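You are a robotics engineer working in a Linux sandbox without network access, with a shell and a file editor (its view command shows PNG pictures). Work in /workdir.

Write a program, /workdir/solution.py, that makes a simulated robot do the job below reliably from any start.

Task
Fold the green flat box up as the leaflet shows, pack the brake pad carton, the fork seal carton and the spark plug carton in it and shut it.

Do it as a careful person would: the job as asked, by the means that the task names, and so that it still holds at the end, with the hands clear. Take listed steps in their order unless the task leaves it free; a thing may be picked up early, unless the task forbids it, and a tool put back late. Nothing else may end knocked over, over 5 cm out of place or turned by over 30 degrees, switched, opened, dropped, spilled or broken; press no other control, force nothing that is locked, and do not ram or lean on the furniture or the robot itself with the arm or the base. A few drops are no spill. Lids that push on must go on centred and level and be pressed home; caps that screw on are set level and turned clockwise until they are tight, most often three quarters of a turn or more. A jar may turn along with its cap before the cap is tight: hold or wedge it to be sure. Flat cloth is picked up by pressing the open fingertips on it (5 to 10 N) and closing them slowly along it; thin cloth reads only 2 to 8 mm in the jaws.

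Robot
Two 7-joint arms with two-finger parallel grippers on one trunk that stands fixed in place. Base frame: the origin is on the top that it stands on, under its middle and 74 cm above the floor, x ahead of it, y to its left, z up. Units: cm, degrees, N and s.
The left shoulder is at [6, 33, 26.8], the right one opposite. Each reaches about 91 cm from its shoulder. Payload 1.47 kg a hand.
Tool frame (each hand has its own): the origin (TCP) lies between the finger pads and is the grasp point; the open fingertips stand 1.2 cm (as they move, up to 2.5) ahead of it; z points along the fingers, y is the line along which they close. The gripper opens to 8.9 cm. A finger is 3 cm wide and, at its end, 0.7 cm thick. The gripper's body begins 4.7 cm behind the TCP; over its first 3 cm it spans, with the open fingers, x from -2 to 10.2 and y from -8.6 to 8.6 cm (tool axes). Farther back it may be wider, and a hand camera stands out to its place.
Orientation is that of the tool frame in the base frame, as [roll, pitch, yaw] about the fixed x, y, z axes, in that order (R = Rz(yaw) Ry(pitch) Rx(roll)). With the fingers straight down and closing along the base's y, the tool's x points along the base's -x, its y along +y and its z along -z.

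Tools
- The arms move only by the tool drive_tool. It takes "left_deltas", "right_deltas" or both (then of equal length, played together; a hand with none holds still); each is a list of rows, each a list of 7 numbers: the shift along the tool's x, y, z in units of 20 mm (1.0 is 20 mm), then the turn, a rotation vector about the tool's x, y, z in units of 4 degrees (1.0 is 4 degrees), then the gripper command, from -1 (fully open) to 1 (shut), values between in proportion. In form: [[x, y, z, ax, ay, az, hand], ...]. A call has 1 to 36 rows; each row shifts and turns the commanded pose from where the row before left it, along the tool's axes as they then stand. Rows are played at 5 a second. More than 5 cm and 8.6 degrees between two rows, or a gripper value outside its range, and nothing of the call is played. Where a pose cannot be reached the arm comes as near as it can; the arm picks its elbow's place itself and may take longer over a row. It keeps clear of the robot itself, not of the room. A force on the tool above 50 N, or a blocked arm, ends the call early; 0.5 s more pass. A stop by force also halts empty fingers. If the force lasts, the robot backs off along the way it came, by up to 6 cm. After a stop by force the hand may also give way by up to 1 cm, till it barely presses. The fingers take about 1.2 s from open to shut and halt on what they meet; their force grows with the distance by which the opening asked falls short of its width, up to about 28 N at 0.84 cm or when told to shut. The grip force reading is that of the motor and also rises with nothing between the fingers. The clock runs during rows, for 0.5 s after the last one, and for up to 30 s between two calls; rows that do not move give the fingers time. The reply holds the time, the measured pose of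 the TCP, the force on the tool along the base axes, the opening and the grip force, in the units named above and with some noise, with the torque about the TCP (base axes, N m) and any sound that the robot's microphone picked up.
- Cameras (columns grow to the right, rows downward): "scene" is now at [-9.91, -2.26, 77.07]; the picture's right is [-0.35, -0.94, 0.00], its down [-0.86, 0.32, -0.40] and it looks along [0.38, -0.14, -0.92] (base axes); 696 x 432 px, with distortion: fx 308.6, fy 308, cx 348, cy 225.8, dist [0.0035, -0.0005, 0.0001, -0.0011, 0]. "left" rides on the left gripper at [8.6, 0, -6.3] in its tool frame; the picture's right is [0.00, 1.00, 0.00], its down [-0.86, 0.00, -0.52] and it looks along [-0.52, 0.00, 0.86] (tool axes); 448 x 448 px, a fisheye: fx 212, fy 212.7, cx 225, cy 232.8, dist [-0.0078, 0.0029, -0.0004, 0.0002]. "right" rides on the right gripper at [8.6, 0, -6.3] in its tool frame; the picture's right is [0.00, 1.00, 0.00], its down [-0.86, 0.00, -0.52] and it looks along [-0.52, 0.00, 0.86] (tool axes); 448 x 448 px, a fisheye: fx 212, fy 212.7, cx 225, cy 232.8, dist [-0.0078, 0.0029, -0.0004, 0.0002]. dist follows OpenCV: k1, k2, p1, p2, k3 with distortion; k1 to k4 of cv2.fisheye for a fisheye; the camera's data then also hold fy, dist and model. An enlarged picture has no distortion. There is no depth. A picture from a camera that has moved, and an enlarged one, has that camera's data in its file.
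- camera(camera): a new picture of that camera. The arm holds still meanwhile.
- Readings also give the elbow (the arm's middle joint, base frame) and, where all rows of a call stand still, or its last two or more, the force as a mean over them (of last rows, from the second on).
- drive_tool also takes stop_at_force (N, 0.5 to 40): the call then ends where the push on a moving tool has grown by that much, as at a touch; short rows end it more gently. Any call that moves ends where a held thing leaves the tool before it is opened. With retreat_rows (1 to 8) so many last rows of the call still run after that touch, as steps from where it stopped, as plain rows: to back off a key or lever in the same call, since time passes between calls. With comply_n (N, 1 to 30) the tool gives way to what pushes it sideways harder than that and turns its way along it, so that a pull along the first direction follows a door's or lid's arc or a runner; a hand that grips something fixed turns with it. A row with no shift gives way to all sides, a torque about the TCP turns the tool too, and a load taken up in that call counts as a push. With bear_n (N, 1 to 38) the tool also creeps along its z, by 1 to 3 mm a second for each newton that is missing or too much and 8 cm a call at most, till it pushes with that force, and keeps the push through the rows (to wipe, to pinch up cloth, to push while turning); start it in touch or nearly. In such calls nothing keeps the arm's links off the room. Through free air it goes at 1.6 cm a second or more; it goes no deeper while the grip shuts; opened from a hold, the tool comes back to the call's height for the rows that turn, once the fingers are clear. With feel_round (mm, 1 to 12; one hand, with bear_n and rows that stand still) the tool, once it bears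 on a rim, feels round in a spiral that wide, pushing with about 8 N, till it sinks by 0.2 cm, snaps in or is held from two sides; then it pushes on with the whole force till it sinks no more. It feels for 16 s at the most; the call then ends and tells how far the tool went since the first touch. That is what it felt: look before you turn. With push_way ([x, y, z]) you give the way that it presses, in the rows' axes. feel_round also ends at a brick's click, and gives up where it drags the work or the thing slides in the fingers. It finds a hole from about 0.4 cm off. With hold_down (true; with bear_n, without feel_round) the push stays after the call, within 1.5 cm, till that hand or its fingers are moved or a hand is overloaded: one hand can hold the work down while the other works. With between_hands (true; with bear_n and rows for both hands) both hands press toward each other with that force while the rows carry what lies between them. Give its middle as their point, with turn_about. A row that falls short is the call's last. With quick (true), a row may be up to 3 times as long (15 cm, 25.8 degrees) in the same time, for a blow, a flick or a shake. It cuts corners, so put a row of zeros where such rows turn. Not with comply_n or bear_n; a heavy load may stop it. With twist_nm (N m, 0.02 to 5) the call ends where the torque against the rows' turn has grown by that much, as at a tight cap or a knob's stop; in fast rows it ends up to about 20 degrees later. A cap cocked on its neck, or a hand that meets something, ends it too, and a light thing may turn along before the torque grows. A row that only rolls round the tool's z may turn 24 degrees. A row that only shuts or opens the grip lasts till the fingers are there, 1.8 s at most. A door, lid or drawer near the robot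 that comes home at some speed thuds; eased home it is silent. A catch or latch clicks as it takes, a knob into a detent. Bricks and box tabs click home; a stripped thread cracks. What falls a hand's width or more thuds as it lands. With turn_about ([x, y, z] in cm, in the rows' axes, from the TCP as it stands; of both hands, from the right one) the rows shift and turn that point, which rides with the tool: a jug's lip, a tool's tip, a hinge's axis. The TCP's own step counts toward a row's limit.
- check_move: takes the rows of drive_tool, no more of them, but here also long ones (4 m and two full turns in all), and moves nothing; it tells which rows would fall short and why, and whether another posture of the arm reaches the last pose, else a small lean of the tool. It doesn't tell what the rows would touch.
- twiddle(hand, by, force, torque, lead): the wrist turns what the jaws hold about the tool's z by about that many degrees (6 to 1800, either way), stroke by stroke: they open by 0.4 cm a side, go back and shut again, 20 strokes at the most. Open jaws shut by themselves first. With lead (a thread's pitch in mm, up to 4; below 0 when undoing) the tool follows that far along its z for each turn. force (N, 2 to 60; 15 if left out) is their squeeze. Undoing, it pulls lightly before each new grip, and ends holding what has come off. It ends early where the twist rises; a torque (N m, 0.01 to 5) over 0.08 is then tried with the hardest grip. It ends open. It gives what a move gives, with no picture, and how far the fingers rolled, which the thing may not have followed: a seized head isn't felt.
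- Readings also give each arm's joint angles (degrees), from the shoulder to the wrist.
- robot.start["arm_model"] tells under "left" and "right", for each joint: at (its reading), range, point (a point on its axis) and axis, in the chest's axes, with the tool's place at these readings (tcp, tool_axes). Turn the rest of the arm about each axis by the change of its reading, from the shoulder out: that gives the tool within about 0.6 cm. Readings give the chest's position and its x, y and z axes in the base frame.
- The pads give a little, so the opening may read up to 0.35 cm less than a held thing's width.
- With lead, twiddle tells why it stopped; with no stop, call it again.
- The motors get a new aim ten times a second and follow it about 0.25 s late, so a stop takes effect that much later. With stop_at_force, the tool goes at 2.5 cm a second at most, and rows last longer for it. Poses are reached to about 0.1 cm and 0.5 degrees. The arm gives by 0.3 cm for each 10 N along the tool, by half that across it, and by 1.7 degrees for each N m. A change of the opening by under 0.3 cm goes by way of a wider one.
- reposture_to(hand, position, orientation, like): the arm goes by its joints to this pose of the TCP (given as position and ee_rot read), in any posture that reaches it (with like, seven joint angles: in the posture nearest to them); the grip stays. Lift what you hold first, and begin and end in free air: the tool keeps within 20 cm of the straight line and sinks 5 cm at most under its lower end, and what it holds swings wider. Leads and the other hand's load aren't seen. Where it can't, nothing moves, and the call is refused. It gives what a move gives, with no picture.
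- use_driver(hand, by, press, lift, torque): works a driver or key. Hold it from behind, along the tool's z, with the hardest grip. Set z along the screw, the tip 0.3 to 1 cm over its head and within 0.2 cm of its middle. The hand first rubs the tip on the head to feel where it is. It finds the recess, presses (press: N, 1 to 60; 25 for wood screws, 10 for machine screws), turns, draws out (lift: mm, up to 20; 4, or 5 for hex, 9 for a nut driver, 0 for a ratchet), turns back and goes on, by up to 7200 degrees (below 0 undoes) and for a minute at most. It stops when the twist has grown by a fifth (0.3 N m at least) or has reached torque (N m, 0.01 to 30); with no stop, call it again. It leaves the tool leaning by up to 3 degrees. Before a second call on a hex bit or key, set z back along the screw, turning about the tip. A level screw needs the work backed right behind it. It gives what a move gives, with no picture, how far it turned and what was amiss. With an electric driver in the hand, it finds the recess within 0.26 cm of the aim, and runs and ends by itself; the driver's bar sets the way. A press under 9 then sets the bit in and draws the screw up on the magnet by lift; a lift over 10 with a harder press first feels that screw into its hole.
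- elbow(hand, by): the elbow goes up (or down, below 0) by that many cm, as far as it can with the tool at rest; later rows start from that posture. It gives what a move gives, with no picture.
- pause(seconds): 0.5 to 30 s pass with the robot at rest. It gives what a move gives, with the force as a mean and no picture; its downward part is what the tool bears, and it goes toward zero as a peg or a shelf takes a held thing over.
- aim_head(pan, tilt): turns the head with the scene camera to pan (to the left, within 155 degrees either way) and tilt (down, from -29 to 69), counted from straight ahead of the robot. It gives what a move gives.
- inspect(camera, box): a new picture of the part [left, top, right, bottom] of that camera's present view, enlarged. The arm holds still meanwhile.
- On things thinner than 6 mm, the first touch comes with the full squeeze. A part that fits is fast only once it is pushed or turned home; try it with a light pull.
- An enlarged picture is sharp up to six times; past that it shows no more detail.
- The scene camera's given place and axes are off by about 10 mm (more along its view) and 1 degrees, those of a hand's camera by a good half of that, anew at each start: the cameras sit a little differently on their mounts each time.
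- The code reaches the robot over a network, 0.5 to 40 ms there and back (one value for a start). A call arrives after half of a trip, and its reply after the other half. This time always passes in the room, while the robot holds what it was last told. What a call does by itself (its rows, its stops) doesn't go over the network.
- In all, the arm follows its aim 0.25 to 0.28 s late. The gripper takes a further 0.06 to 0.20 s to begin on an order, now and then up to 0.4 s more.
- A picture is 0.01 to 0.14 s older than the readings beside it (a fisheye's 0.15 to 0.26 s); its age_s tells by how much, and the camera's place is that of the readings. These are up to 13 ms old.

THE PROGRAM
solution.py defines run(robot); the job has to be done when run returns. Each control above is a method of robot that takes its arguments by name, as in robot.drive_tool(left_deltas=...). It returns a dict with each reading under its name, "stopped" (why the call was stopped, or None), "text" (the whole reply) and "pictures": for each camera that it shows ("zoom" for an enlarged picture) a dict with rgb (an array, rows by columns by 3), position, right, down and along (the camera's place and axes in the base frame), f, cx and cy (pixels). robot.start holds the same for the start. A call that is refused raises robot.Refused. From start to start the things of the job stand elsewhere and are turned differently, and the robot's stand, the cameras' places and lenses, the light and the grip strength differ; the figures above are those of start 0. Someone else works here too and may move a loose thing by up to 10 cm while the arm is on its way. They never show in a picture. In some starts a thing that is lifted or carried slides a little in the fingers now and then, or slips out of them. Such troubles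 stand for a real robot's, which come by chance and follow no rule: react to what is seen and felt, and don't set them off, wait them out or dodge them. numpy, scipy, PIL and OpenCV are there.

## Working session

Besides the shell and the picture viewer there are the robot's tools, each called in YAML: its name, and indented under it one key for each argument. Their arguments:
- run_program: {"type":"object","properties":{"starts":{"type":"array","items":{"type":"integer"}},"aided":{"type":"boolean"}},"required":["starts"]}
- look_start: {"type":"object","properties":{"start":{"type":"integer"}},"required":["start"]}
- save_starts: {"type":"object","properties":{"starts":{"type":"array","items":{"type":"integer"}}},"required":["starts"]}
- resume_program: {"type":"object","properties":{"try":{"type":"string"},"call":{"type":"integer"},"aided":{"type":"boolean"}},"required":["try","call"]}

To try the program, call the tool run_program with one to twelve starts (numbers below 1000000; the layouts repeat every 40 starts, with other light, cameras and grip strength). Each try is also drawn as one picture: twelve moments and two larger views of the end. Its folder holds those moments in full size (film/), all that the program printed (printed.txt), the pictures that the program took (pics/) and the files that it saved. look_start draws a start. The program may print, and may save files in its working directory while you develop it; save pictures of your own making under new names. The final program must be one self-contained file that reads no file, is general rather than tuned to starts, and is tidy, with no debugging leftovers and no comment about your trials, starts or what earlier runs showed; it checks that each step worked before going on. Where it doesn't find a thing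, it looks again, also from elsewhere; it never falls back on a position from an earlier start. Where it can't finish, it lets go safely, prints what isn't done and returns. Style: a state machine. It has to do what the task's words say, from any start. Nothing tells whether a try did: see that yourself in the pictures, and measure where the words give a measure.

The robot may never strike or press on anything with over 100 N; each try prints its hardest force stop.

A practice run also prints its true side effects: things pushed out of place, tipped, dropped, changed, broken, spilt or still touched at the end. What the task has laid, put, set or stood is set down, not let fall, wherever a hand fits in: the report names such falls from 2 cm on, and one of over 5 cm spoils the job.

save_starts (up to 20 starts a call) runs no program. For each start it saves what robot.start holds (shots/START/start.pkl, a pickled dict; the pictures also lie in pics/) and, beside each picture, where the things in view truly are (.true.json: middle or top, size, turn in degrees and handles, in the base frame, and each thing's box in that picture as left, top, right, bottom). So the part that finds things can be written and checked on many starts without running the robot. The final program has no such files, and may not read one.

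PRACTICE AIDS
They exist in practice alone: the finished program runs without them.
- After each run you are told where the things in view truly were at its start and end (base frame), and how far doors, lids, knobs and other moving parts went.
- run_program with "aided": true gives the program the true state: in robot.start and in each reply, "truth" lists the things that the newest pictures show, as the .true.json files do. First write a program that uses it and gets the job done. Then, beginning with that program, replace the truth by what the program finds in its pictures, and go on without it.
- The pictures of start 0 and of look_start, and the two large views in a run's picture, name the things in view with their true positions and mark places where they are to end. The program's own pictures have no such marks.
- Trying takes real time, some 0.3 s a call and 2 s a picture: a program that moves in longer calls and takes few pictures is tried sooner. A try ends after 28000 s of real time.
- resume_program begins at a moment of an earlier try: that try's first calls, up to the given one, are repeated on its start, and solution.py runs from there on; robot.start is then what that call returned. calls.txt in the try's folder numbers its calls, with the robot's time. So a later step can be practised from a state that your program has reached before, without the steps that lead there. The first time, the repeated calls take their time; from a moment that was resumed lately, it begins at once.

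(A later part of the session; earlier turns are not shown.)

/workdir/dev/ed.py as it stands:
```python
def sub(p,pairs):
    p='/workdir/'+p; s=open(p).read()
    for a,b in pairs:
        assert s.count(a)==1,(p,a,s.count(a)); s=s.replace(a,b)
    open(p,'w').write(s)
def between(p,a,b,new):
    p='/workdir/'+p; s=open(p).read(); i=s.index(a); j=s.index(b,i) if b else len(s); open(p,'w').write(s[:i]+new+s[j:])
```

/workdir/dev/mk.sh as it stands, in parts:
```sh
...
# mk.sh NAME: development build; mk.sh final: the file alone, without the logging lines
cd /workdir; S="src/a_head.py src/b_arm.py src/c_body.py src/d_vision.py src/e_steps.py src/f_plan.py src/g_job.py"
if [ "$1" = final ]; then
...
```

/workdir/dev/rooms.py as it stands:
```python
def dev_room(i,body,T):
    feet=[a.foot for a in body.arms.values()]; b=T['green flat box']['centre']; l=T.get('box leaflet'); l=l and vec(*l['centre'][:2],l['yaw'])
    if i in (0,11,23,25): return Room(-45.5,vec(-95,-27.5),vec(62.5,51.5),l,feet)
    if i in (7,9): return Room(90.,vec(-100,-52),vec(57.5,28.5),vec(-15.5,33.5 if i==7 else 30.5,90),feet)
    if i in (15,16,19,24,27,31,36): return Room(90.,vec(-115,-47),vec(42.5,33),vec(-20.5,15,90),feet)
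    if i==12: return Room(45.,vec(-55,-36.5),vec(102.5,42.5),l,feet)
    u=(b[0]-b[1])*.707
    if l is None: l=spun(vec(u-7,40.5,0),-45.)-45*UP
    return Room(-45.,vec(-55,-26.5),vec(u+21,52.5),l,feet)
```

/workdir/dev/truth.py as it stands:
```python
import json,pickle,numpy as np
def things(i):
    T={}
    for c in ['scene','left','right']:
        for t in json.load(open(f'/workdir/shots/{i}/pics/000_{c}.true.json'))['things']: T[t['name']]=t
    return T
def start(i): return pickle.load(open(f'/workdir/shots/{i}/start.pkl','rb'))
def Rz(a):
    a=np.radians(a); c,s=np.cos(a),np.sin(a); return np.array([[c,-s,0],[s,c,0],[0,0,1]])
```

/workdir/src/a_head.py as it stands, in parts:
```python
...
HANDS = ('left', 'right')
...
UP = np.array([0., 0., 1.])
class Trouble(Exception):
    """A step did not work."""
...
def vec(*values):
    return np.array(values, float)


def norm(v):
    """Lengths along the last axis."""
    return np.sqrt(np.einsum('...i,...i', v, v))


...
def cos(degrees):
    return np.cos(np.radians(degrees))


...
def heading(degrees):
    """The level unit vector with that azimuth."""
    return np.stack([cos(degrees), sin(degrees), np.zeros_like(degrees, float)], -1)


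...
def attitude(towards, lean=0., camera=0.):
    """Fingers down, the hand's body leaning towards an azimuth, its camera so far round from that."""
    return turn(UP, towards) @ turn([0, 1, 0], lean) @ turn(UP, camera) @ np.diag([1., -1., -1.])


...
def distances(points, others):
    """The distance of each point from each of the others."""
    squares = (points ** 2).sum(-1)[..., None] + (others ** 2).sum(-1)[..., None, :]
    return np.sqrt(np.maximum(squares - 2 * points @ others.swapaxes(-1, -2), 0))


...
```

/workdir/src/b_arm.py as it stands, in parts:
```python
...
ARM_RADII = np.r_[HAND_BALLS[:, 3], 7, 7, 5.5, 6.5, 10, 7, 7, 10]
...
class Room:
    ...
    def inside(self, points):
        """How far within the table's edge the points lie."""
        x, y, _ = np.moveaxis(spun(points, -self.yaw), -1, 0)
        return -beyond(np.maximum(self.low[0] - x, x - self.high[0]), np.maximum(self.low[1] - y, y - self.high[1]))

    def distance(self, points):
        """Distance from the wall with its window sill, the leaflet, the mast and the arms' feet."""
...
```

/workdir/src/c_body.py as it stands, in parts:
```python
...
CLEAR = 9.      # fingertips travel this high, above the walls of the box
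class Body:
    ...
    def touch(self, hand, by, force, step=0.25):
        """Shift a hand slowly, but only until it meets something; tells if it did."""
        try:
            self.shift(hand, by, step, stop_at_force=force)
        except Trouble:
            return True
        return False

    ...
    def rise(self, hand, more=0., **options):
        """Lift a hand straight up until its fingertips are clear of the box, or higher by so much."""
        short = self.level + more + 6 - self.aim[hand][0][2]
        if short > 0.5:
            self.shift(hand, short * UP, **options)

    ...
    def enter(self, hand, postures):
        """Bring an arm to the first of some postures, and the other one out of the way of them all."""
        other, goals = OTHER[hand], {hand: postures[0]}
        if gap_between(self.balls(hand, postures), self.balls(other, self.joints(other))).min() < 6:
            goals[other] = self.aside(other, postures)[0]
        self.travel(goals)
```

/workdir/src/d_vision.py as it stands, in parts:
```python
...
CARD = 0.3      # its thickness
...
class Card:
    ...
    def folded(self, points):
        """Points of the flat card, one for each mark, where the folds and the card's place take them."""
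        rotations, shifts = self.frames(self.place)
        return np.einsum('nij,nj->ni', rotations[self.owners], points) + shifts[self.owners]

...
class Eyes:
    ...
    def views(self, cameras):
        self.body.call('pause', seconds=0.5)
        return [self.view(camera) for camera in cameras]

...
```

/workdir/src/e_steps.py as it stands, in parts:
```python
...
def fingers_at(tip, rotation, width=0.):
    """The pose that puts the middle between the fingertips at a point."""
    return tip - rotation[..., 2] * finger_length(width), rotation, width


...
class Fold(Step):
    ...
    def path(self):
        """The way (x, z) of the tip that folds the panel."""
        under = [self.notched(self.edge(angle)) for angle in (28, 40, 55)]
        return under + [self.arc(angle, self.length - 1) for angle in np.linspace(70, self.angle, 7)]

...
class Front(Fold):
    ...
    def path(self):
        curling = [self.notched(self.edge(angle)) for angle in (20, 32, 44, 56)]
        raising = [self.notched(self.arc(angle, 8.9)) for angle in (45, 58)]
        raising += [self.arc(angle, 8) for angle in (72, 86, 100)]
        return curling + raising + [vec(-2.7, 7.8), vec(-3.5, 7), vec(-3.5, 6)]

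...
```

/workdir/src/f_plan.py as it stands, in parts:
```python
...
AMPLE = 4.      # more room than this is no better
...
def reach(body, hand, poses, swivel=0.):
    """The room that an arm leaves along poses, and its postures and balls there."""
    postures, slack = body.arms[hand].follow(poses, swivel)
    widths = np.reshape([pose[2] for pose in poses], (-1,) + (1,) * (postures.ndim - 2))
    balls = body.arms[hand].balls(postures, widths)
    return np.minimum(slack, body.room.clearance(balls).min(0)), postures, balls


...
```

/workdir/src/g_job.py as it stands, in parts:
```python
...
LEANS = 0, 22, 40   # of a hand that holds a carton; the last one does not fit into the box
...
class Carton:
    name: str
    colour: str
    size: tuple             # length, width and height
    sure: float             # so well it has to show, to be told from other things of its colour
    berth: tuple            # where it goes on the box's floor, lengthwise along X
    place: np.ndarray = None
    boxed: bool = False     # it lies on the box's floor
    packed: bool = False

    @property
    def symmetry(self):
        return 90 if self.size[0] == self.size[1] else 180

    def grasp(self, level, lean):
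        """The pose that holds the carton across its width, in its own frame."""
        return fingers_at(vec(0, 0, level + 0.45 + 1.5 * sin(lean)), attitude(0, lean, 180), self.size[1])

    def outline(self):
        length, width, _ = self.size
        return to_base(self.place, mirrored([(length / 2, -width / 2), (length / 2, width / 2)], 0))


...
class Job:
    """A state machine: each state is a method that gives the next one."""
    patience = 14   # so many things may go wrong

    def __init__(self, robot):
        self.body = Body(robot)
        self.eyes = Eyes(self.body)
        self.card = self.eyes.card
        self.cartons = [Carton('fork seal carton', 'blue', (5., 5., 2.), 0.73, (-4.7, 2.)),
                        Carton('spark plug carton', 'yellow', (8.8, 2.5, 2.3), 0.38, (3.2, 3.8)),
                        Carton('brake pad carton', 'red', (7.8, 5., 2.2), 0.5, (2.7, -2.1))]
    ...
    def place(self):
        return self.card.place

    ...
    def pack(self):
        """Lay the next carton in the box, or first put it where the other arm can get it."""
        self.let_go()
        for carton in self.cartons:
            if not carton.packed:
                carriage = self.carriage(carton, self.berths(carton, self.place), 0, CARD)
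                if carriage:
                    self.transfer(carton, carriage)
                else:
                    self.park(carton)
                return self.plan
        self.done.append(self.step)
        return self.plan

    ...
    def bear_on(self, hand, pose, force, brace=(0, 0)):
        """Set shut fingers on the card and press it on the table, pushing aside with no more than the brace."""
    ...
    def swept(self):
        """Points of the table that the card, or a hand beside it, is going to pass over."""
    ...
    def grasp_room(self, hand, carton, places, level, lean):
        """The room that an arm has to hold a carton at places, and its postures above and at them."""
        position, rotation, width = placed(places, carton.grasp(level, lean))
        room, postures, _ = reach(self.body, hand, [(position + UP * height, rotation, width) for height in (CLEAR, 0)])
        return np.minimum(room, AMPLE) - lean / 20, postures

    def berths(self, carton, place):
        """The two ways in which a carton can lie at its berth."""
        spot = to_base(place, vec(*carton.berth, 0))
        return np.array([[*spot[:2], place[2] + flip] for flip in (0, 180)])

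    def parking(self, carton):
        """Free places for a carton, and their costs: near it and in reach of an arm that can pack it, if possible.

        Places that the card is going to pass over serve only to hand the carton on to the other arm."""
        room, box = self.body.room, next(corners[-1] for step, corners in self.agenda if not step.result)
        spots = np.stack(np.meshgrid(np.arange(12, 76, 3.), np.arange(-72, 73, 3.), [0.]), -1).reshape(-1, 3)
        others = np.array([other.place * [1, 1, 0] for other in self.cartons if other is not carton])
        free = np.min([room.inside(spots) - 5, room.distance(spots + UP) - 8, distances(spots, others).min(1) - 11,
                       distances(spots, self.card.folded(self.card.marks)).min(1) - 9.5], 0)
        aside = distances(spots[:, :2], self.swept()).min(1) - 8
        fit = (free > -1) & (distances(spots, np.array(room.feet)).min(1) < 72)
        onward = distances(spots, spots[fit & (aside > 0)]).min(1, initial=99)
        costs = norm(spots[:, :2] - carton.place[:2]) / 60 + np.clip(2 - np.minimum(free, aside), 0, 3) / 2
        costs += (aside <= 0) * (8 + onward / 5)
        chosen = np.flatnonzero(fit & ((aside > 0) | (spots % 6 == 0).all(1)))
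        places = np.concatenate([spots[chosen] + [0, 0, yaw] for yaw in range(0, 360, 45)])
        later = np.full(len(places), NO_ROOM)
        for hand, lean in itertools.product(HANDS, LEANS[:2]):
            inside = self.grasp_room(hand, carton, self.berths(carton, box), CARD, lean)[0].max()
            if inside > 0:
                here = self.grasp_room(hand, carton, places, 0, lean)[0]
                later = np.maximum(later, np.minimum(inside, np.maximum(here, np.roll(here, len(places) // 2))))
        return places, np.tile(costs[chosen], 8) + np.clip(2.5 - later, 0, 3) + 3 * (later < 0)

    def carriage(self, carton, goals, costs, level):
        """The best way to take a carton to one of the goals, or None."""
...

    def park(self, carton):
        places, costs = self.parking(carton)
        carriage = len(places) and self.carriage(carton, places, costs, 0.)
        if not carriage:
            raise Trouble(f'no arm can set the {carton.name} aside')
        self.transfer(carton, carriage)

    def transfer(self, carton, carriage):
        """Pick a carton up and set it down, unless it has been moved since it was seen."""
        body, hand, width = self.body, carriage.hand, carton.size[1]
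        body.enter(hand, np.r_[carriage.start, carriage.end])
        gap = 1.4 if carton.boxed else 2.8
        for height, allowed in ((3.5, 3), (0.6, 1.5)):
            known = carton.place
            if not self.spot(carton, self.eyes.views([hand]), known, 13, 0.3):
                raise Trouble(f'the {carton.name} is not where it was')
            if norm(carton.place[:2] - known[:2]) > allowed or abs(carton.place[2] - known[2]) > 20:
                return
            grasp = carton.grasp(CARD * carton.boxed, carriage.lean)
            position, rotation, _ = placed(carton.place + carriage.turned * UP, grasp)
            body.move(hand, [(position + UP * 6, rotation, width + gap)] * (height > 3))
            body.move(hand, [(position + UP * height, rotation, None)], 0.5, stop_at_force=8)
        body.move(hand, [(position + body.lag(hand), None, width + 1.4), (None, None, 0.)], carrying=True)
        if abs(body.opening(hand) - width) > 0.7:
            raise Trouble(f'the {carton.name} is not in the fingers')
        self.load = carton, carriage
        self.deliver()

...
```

```bash
cd /workdir; grep -nE "==|^room" runs/074_start72/log.txt | head -42 | cut -c1-110 | sed 's/ r[0-9]* / /' | grep -vE "fold (left|right)"; sed -n 186,203p runs/074_start72/log.txt | grep -v == | cut -c1-120; cat src/f_plan.py
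```

```text
7:room 314.5 [-65.5 -27.5] [93.5 52.5] [76.2 -19.8 317.5] real 318s
8:t10 #13 == clear_way right side [46.9 -58.1 -46.9] 
14:t76 #37 == clear_way right side [46.9 -58.1 -46.9] 
20:t108 #60 == clear_way right side [46.9 -58.1 -46.9] 
25:t143 #85 == slide right side [46.9 -58.1 -46.9] [34.9 -40.1 -46.9]
28:t180 #109 == calibrate right side [37.3 -42.2 -47.8] 
42:t271 #171 == slide left side [36.9 -42.7 -48 ] [31.9 -13.1 -36.9]
81:t469 #298 == slide right front ear [31.9 -13.1 -37.4] [34.9 -40.1 -16.9]
92:t533 #335 == fold front wall [34.3 -40.1 -15.7] 
149:t740 #486 == slide right lid wing [34.4 -40.7 -15.7] [ 31.9 -22.1 -126.9]
166:t823 #541 == slide lid flap [ 32.1 -26.9 -115.3] [ 34.9 -25.1 -126.9]
171:t843 #553 == fold lid flap [ 35 -25.1 -126.7] 
185:t899 #595 == pack cartons [ 35.4 -25.5 -127 ] 
192:t940 #623 == pack cartons [ 35.3 -25.4 -127 ] 
195:t950 #631 == pack cartons [ 35.3 -25.4 -127 ] 
200:t963 #645 == pack cartons [ 35.4 -25.4 -127.5] 
205:t980 #658 == pack cartons [ 35.4 -25.4 -127.4] 
210:t995 #671 == slide cartons [ 35.4 -25.4 -127.4] [ 28.9 -19.1 -126.9]
213:t1014 #682 == pack cartons [ 28.9 -19.1 -126.9] 
218:t1027 #695 == pack cartons [ 29 -19.1 -126.9] 
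223:t1044 #708 == pack cartons [ 29 -19.1 -127 ] 
228:t1061 #721 == slide cartons [ 29 -19.1 -126.9] [ 34.9 -19.1 -186.9]
231:t1081 #732 == pack cartons [ 35 -19.4 -187 ] 
236:t1094 #745 == pack cartons [ 35 -19.4 -187 ] 
241:t1111 #758 == slide cartons [ 35 -19.4 -187 ] [ 40.9 -25.1 -186.9]
244:t1129 #769 == pack cartons [ 41.2 -25.1 -187 ] 
249:t1142 #782 == pack cartons [ 41.2 -25.1 -187 ] 
254:t1157 #795 == slide cartons [ 41.2 -25.1 -187 ] [ 46.9 -31.1 -186.9]
257:t1175 #806 == pack cartons [ 47.2 -31.3 -186.9] 
262:t1187 #819 == pack cartons [ 47.2 -31.3 -186.9] 
267:t1202 #832 == slide cartons [ 47.2 -31.3 -186.9] [ 40.9 -37.1 -186.9]
272:t1219 #843 == pack cartons [ 40.9 -37.3 -187 ] 
277:t1231 #856 == pack cartons [ 40.9 -37.3 -187.1] 
282:t1245 #869 == slide cartons [ 40.9 -37.4 -187.1] [ 40.9 -34.1 -136.9]
 carton blue r13 q0.99 [18.8 12 0 ] ('err', array([0.1, -0.1]), 1.0, 0)
 carton blue r13 q0.98 [18.8 12 0 ] ('err', array([0.1, -0.1]), 1.0, 0)
 fit#99 n1 q0.91 err[-0.2 -0.2] 0.0
 carton blue r3 q0.93 [ 39.7 -23.1 -129 ] ('err', array([-0.3, -0.2]), 8.3, 0)
 STOP in row 8 (right hand): changed by as much as was asked
 carton blue r6 q0.97 [39.9 -22.6 54 ] ('err', array([-0 , -0.1]), 1.3, 0)
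 carton yellow r13 q0.92 [27.5 24.4 45 ] ('err', array([0 , -0.1]), 1.2, 0)
 carton yellow r13 q0.71 [19 25.9 43 ] ('err', array([-0.1, -0 ]), 1.2, 0)
pack: no arm can set the spark plug carton aside
 fit#109 n6 q0.97 err[-0.2 -0.1] -0.5
 carton yellow r14 q0.87 [19.1 25.9 43 ] ('err', array([0., -0]), 1.2, 0)
 carton red r14 q0.73 [26.9 36 90 ] ('err', array([-0., 0]), 1.1, 0)
pack: no arm can set the spark plug carton aside
 fit#115 n6 q0.97 err[-0.2 -0.1] -0.4
 carton yellow r14 q0.86 [19.1 25.9 45 ] ('err', array([0., -0]), 1.2, 0)
# ---------------------------------------------------------------- choosing places and postures

AMPLE = 4.      # more room than this is no better
NO_ROOM = -9.
SWIVELS = 0., 25., -25.     # of an elbow round its arm's line
BATCH = 1500    # so many places are rated at a time, to spare memory


def batches(places):
    return np.array_split(places, len(places) // BATCH + 1)


def reach(body, hand, poses, swivel=0.):
    """The room that an arm leaves along poses, and its postures and balls there."""
    postures, slack = body.arms[hand].follow(poses, swivel)
    widths = np.reshape([pose[2] for pose in poses], (-1,) + (1,) * (postures.ndim - 2))
    balls = body.arms[hand].balls(postures, widths)
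    return np.minimum(slack, body.room.clearance(balls).min(0)), postures, balls


@dataclass
class Stance:
    """How the arms stand for a step, and the room that this leaves."""
    room: float = NO_ROOM
    worker: str = None
    variant: float = None
    posture: np.ndarray = None
    hold: np.ndarray = None
    hold_posture: np.ndarray = None


def stances(body, step, places, swivels):
    """The roomiest stance for a step at each of the box's places."""
    best, room = [Stance()] * len(places), np.full(len(places), NO_ROOM)
    spot = None if step.hold is None else to_base(places, step.hold)
    for worker, variant, swivel in itertools.product(HANDS, step.variants, swivels):
        held = len(step.keys(variant))
        keys = [placed(places, pose) for pose in step.keys(variant) + [pair[0] for pair in step.pairs(variant)]]
        far = np.array([norm((position - body.arms[worker].foot)[:, :2]) for position, _, _ in keys])
        near = np.flatnonzero((room < AMPLE) & (far.max(0) < 82) & (far.min(0) > 14))
        if not len(near):
            continue
        free, postures, balls = reach(body, worker, [(key[0][near], key[1][near], key[2]) for key in keys], swivel)
        if spot is None:
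            for k, i in enumerate(near):
                if free[k] > room[i]:
                    room[i], best[i] = free[k], Stance(free[k], worker, variant, postures[0, k])
            continue
        for rotation in step.holding(places, body.arms[OTHER[worker]].foot):
            ks = np.flatnonzero((free > np.maximum(room[near], -1)) & (room[near] < AMPLE))
            if not len(ks):
                break
            where = near[ks]
            poses = [fingers_at(spot[where] + UP * height, rotation[where]) for height in (CLEAR, 0)]
            poses += [placed(places[where], pair[1]) for pair in step.pairs(variant)]
            left, holding, hold_balls = reach(body, OTHER[worker], poses, swivel)
            hand = from_base(places[where, None], hold_balls[1, :, 4:len(HAND_BALLS)])
            rim = (distances(hand, RIM) - HAND_BALLS[4:, 3:4]).min((-1, -2))
            mine, its = [0, *range(len(keys))], [0] + [1] * held + list(range(2, len(poses)))
            gap = gap_between(balls[mine][:, ks], hold_balls[its])
            left = np.min([left, free[ks], 2 * rim + 2, gap[0] - 2, 2 * gap.min(0)], 0)
            for j in np.flatnonzero(left > room[where]):
                room[where[j]] = left[j]
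                best[where[j]] = Stance(left[j], worker, variant, postures[0, ks[j]], rotation[where[j]], holding[0, j])
    return best


def footing(room, outline, places):
    """How well the card lies at places: clear of everything, and mostly on the table."""
    def spread(points):
        return to_base(places[:, None], np.array(points))
    inner = outline[::2] * [0.35, 1, 1]
    return np.min([room.distance(spread(np.r_[outline, inner])).min(1) + 1.5, room.inside(spread(outline)).min(1) + 14,
                   room.inside(spread([(x, y, 0) for x in (-7, 7) for y in (-6, 12)])).min(1)], 0)


class Chart:
    """Places of the box on a grid: how well each step can be done at each, and the ways between them."""
    move_cost = 40.     # of taking hold of the card to slide it

    def __init__(self, body, place):
        self.body = body
        x, y = (place[:2] + 1.5) % 3 - 1.5
        axes = x + np.arange(9, 70, 3), y + np.arange(-69, 70, 3), place[2] + np.arange(-180, 180, 10)
        self.places = np.stack(np.meshgrid(*axes, indexing='ij'), -1).reshape(-1, 3)
        self.index = np.arange(len(self.places)).reshape([len(axis) for axis in axes])
        self.far = np.array([norm(self.places[:, :2] - arm.foot[:2]) for arm in body.arms.values()])
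        self.footings = [np.concatenate([footing(body.room, outline, part) for part in batches(self.places)])
                         for outline, _ in STAGES]
        sample = (np.indices(self.index.shape).sum(0).ravel() % 2 == 0) & (self.far.max(0) < 95)
        self.costs = {step: self.rate(step, np.where(sample & (free > 1), free, NO_ROOM), (0.,))
                      for (_, steps), free in zip(STAGES, self.footings) for step in steps}
        # The flat card cannot be turned, so the few places that it can be slid to get a closer look.
        free = np.select([self.near(place, 1, 1), self.near(place, 25, 1)], [AMPLE, self.footings[0] + 0.5], NO_ROOM)
        for step in STAGES[0][1]:
            self.costs[step] = np.minimum(self.costs[step], self.rate(step, free, SWIVELS))

    def rate(self, step, free, swivels):
        """The cost of doing a step at each of the places where the card lies free."""
        fit = np.flatnonzero(free > 0.8)
        pressed = to_base(self.places[fit, None], np.array(step.grounded))
        room = np.minimum(free[fit], self.body.room.inside(pressed).min(1))
        fit, room = fit[room > 0.3], np.minimum(room[room > 0.3], AMPLE)
        room = np.minimum(room, [stance.room for part in batches(self.places[fit])
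                                 for stance in stances(self.body, step, part, swivels)])
        cost = np.full(len(self.places), np.inf)
        cost[fit] = np.where(room > 0, 8 * (AMPLE - room) ** 2, np.inf)
        return cost

    def links(self, stage, turning):
        """Neighbouring places (from, to) and the cost of sliding the card between them."""
        free, index = self.footings[stage], self.index
        toll = 1 + 4 * np.maximum(3 - free, 0) ** 2 + 30 * np.minimum(free, 0) ** 2
        toll += np.maximum(self.far.min(0) - 62, 0) ** 2
        pairs = [(index[1:], index[:-1], 3), (index[:, 1:], index[:, :-1], 3),
                 (index[1:, 1:], index[:-1, :-1], 4.2), (index[1:, :-1], index[:-1, 1:], 4.2)]
        pairs += [(index, np.roll(index, 1, 2), 3)] * turning
        a, b, length = (np.concatenate([np.broadcast_to(pair[i], pair[0].shape).ravel() for pair in pairs])
                        for i in range(3))
        return np.r_[a, b], np.r_[b, a], np.tile(length * (toll[a] + toll[b]) / 4, 2)

    def slides(self, stage, turning, costs):
        """From the costs of being at places: those of having slid the card to each, and the places just before."""
        (a, b, length), count = self.links(stage, turning), len(self.places)
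        seeds = np.flatnonzero(np.isfinite(costs))
        graph = sparse.csr_matrix((np.r_[length, costs[seeds] + self.move_cost],
                                   (np.r_[a, np.full(len(seeds), count)], np.r_[b, seeds])), (count + 1,) * 2)
        return (part[:count] for part in dijkstra(graph, indices=count, return_predecessors=True))

    def near(self, place, distance, angle):
        return (norm(self.places[:, :2] - place[:2]) < distance) & (np.abs(wrap(self.places[:, 2] - place[2])) < angle)

    def shun(self, step, place):
        """Make a place, where a step has given trouble, less inviting for it."""
        self.costs[step] = self.costs[step] + 25 * self.near(place, 7, 25)

    def plan(self, done, place):
        """The steps that remain, each with the places that lead to the one where it is done."""
        off = norm(self.places[:, :2] - place[:2]) + np.abs(wrap(self.places[:, 2] - place[2])) / 3
        start = np.where(self.near(place, 2.8, 6) | (off == off.min()), off, np.inf)
        states, trail = {frozenset(done): start}, {}
        for stage, (_, steps) in enumerate(STAGES):
            for _ in set(steps) - set(done):
                following = {}
                for state, cost in states.items():
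                    moved, before = self.slides(stage, bool(state), cost)
                    for step in (step for step in steps if step not in state):
                        total = np.minimum(cost, moved) + self.costs[step]
                        trail.setdefault(state | {step}, []).append((total, step, cost <= moved, before))
                        following[state | {step}] = np.minimum(following.get(state | {step}, np.inf), total)
                states = following
        (state, cost), = states.items()
        if not np.isfinite(cost.min()):
            raise Trouble('there is no place on the table where the arms can do all the steps')
        plan, at = [], cost.argmin()
        while state in trail:
            _, step, stayed, before = min(trail[state], key=lambda option: option[0][at])
            way = [at]
            while not stayed[at] and before[way[0]] < len(self.places):
                way.insert(0, before[way[0]])
            plan.insert(0, (step, self.places[way]))
            state, at = state - {step}, way[0]
        return plan


def stepped(corners):
    """Places, close together, along straight moves between places."""
    way = [corners[0]]
    for corner in corners[1:]:
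        change = np.r_[corner[:2] - way[-1][:2], wrap(corner[2] - way[-1][2])]
        count = int(max(norm(change[:2]) / 1.5, abs(change[2]) / 4)) + 1
        way += list(way[-1] + np.outer(np.arange(1, count + 1) / count, change))
    return np.array(way)


def straightened(room, outline, corners):
    """A way through places that leaves out the corners that it can."""
    kept, i = [corners[0]], 0
    while i < len(corners) - 1:
        for j in range(len(corners) - 1, i, -1):
            least = min(footing(room, outline, np.array(corners[i:j + 1])).min(), 3)
            if footing(room, outline, stepped([corners[i], corners[j]])).min() > least - 0.3:
                break
        kept.append(corners[j])
        i = j
    return stepped(kept)
```

```bash
cd /workdir; python - <<'E'
import sys; sys.path.insert(0,'dev')
from ed import *
sub('src/g_job.py',[
("    packed: bool = False\n","    packed: bool = False\n    misses: int = 0         # attempts to grasp it since it was last held\n"),
("patience = 14 ","patience = 20 "),
("""    def parking(self, carton):
""",'''    def vacancy(self, carton, spots):
        """The room that a carton, with fingers beside it, would have to spare at spots on the table."""
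        room = self.body.room
        others = np.array([other.place * [1, 1, 0] for other in self.cartons if other is not carton])
        return np.min([room.inside(spots) - 5, room.distance(spots + UP) - 8, distances(spots, others).min(1) - 11,
                       distances(spots, self.card.folded(self.card.marks)).min(1) - 9.5], 0)

    def parking(self, carton):
'''),
("""        others = np.array([other.place * [1, 1, 0] for other in self.cartons if other is not carton])
        free = np.min([room.inside(spots) - 5, room.distance(spots + UP) - 8, distances(spots, others).min(1) - 11,
                       distances(spots, self.card.folded(self.card.marks)).min(1) - 9.5], 0)
        aside = distances(spots[:, :2], self.swept()).min(1) - 8
""","""        free, aside = self.vacancy(carton, spots), distances(spots[:, :2], self.swept()).min(1) - 8
"""),
("""                carriage = self.carriage(carton, self.berths(carton, self.place), 0, CARD)
                if carriage:""","""                carriage = self.carriage(carton, self.berths(carton, self.place), 0, CARD)
                if carriage and carton.misses < 2:"""),
("""        if not carriage:
            raise Trouble(f'no arm can set the {carton.name} aside')
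        self.transfer(carton, carriage)
""",'''        if carriage and carton.misses < 2:
            self.transfer(carton, carriage)
        else:
            self.rake(carton, self.way_out(carton))

    def way_out(self, carton):
        """A short shift that takes a carton to where it is easy to grasp."""
        if carton.boxed:
            return (self.place - carton.place) * [0.5, 0.5, 0]
        shifts = np.concatenate([heading(np.arange(0., 360, 20)) * far for far in (4, 7, 10, 14)])
        spot = carton.place * [1, 1, 0]
        ease = np.max([self.grasp_room(hand, carton, carton.place + shifts + flip * UP, 0, lean)[0]
                       for hand, lean, flip in itertools.product(HANDS, LEANS[:2], (0, 180))], 0)
        free = np.minimum([self.vacancy(carton, spot + share * shifts) for share in (0.5, 1)], 0).mean(0)
        return shifts[(np.minimum(ease, 2.5) + free - norm(shifts) / 10).argmax()]

    def rake(self, carton, shift):
        """Draw a carton over the table under shut fingers, which can lean any way."""
        body, known, options = self.body, carton.place, []
        towards, lean = np.array(list(itertools.product(np.arange(0., 360, 20), (15, 30, 45)))).T
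        top = vec(*known[:2], carton.size[2] + CARD * carton.boxed) - 0.4 * shift / (norm(shift) + 0.1)
        tips, rotations = top - 1.5 * heading(towards) * cos(lean)[:, None], attitude(towards, lean, 180)
        poses = [fingers_at(tips + offset, rotations) for offset in (CLEAR * UP, 0, shift)]
        for hand in HANDS:
            room, postures, balls = reach(body, hand, poses)
            walls = (distances(balls[1], self.card.folded(self.card.marks)) - ARM_RADII[:, None]).min((1, 2))
            merits = np.minimum(np.minimum(room, 2 * walls + 2), AMPLE) - lean / 20
            options.append((merits.max(), hand, merits.argmax(), postures[:, merits.argmax()]))
        merit, hand, k, postures = max(options, key=lambda option: option[0])
        if merit < -3:
            raise Trouble(f'no arm can get at the {carton.name}')
        body.enter(hand, postures)
        if self.has_moved(carton, hand, 2):
            return
        self.bear_on(hand, fingers_at(tips[k] + (carton.place - known) * [1, 1, 0], rotations[k]), 7)
        body.touch(hand, shift, 15, 0.5)
        carton.place, carton.misses = carton.place + shift, 0
        body.rise(hand)
        self.has_moved(carton, hand, 2)

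    def has_moved(self, carton, hand, allowed):
        """Look at a carton from a hand; tells if it is farther than allowed from where it was thought to be."""
        known = carton.place
        if not self.spot(carton, self.eyes.views([hand]), known, 13, 0.3):
            raise Trouble(f'the {carton.name} is not where it was')
        return norm(carton.place[:2] - known[:2]) > allowed or abs(carton.place[2] - known[2]) > 20
'''),
("""            known = carton.place
            if not self.spot(carton, self.eyes.views([hand]), known, 13, 0.3):
                raise Trouble(f'the {carton.name} is not where it was')
            if norm(carton.place[:2] - known[:2]) > allowed or abs(carton.place[2] - known[2]) > 20:
                return
""","""            if self.has_moved(carton, hand, allowed):
                return
            carton.misses += height > 3
"""),
("    def park(self, carton):\n",'    def park(self, carton):\n        """Set a carton aside, or first draw it out if it cannot be grasped where it lies."""\n'),
])
E
for s in 50 66 70 75 78; do grep -B1 -h "STOP.*limit" runs/074_start$s/log.txt | grep -v -e "^--" -e limit | cut -c1-100 | sed "s/^/$s/"; done; sed -n 284,300p runs/074_start66/log.txt | cut -c1-100 | grep -v fit
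```

```text
50 prised t300 l tip[-14.8 0.1 1.1] F[-10 -2 -1] H[5 1 17] | d[0 0] LS=12
50 fit#70 n2 q0.76 err[0 0] -0.5
50 fit#92 n2 q0.78 err[0 0] -0.4
66 edge t236 l tip[-15.1 -0.1 0 ] F[-11 1 4] H[5 1 18] | d[-0.1 0.2] 
66 felt 10.5 t340 l tip[-7.5 -0.1 1.6] F[-8 0 7] H[6 -0 16] | d[0.8 0.2] LBE=-7 LFE=-7 LS=138
70 felt 12.1 t240 l tip[-7.3 -0.1 1.9] F[-11 0 6] H[6 -0 14] | d[0.3 0.1] LBE=-18 LFE=-18 LS=143
75 edge t234 l tip[-15.1 -0.1 0.1] F[-11 1 4] H[2 0 18] | d[-0.1 0 ] 
75 edge t326 l tip[-15.1 0.1 0.1] F[-10 1 5] H[4 -0 17] | d[-0.1 0 ] 
75 felt 9.7 t521 l tip[-7.4 0.2 2.1] F[-9 -2 6] H[6 -1 20] | d[0.1 -0 ] LBE=-15 LFE=-15 LS=142
75 set t584 l tip[-16.3 0 0.7] F[-0 -1 -0] H[1 -1 17] | d[-0.2 -0.1] LS=77
78 entered t1034 l tip[0.3 3 6.2] F[0 8 8] H[-5 -1 12] | d[0.3 -0.2] 
t1196 r2362 #777 == pack cartons [34.9 -24.6 1 ] 
 carton blue r13 q0.97 [15.8 9 -2 ] ('err', array([-0.2, 0.1]), 1.0, 0)
 carton blue r13 q0.97 [15.6 9 0 ] ('err', array([-0.3, 0.1]), 1.0, 0)
 carton blue r3 q0.45 [30.1 -22.9 -6.7] ('err', array([0.1, -0.3]), 8.2, 0)
 STOP in row 8 (right hand): changed by as much as was asked
 carton blue r6 q0.91 [30.5 -22.8 0 ] ('err', array([0.1, 0 ]), 1.3, 0)
t1239 r2417 #806 == pack cartons [35.1 -24.5 1.3] 
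 carton yellow r13 q0.00 [53.6 -91.9 157 ] ('err', array([ 24.1, -113 ]), 1.2, 0)
pack: the spark plug carton is not where it was
 carton yellow r14 q0.00 [54.3 -92.4 149 ] ('err', array([ 24.8, -113.5]), 1.2, 0)
 carton yellow r55 q0.44 [32.8 -50 40 ] ('err', array([ 3.3, -71.1]), 1.2, 0)
 carton red r14 q0.84 [11.8 -12 0 ] ('err', array([-0.2, 0 ]), 1.1, 0)
t1258 r2444 #822 == pack cartons [34.8 -24.5 1.1] 
 carton yellow r13 q-0.00 [41 -38.5 40 ] ('err', array([11.5, -59.6]), 1.2, 0)
pack: the spark plug carton is not where it was
```

```bash
cd /workdir; sed -n '130,300p' runs/074_start75/log.txt | grep -E "left |top|dragged|pinched|==|gauge" | cut -c1-135 | head -32; cat dev/fake.py | head -70 | cut -c1-190 | grep -nE "def |class |Job|argv"
```

```text
 gauge True LS 85/89
t664 r1462 #443 == slide left front ear [40 -40.1 -92.5] [39.5 -38.4 -92.9]
t685 r1490 #455 == fold left front ear [39.4 -38.5 -92.9] 
 left t719 l tip[-7.9 -11.1 8.8] F[-0 -0 1] H[3 1 10] | d[0.1 0.2] LFE=85
 gauge True LFE 85/85
t720 r1547 #480 == fold right front ear [39.5 -38.9 -92 ] 
 left t755 r tip[ 7.7 -10.9 9 ] F[-0 0 -1] H[1 -1 9] | d[-0 -0.1] RFE=84
 gauge True RFE 85/84
t756 r1613 #504 == fold right back ear [39.6 -38.8 -91.9] 
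 left t793 r tip[7.7 10.9 9 ] F[-0 -0 -0] H[0 0 10] | d[0 -0.1] RBE=92 RS=81
 gauge True RBE 91/92
t794 r1677 #528 == slide left back ear [39.6 -38.7 -91.9] [39.5 -38.4 -12.9]
t824 r1722 #541 == fold left back ear [39.7 -38.5 -12.7] 
 left t855 l tip[-7.8 11.1 9 ] F[-0 1 -0] H[-1 1 9] | d[-0.1 0 ] LBE=91
 gauge True LBE 91/91
t856 r1788 #561 == fold front wall [39.6 -38.6 -12.7] 
 STOP in row 1 (right hand): the held thing left the tool
 STOP in row 1 (right hand): the held thing left the tool
 pinched t952 r tip[0.2 -7.4 1.5] F[0 8 6] H[0 -1 17] w2.2 | d[0 -0.2] FW=89 IW=63 WT=96
 pinched t955 r tip[0.2 -7.5 1.5] F[1 8 5] H[1 1 16] w2.2 | d[0 -0.2] 
 left False 0 t958 r tip[0 -9.2 11.8] F[-0 -0 0] H[0 1 17] w7.1 | d[0 -0.2] FW=52 IW=35 LFE=87 RFE=84 RS=86 WT=57
 gauge True FW 52/52 WT 55/57 IW 36/35
 pinched t981 r tip[0.3 -7.5 1.4] F[2 6 3] H[-1 2 18] w2.2 | d[-0.1 -0.2] FW=89 IW=68 RFE=90 WT=93
 pinched t984 r tip[0.3 -7.5 1.5] F[-1 6 6] H[1 3 17] w2.1 | d[-0.1 -0.2] IW=73 WT=89
 left False 0 t988 r tip[0.1 -9.3 13.8] F[-0 -1 -0] H[0 0 17] w7.0 | d[-0 -0.3] FW=52 IW=41 LFE=87 RFE=84 RS=86 WT=57
 gauge True FW 52/52 WT 55/57 IW 52/41
 STOP in row 2 (right hand): the held thing left the tool
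 STOP in row 1 (right hand): the held thing left the tool
 STOP in row 1 (right hand): the held thing left the tool
 pinched t1017 r tip[-0 -7.6 1.3] F[1 5 3] H[0 2 19] w1.9 | d[-0 -0.1] IW=85 WT=82
 pinched t1019 r tip[-0 -7.7 1.3] F[2 4 4] H[0 1 18] w1.8 | d[-0 -0.2] IW=87
 left False 0 t1022 r tip[-0.2 -9.3 13.3] F[0 -0 -1] H[-1 1 18] w6.8 | d[-0 -0.2] FW=52 IW=49 LFE=87 RFE=84 RS=86 WT=57
6:def short(n): return ''.join(w[0] for w in n.split()).upper()
7:class Fake:
8:    class Refused(Exception): pass
9:    def __init__(s,i):
12:    def reply(s):
18:    def check(s,h,miss=0):
22:    def reposture_to(s,hand,position,orientation,like):
26:    def drive_tool(s,left_deltas=None,right_deltas=None,**k):
34:    def camera(s,camera): return s.reply()
35:    def pause(s,seconds): s.t+=seconds; return s.reply()
36:class Dry(Job):
38:    def survey(s):
50:    def plan(s):
57:    def recover(s): s.out+=' !!'; return super().recover()
58:    def transfer(s,c,k):
63:    def hover(s,*a):
65:    def bear_on(s,*a): s.out+='.'; super().bear_on(*a)
66:    def spot(s,*a): return True
67:    def weigh(s,*a): return True
68:    def tip(s): return super().tip()*[1,1,0.5]
69:    def log(s,*t): pass
70:    def watch(s,t): pass
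```

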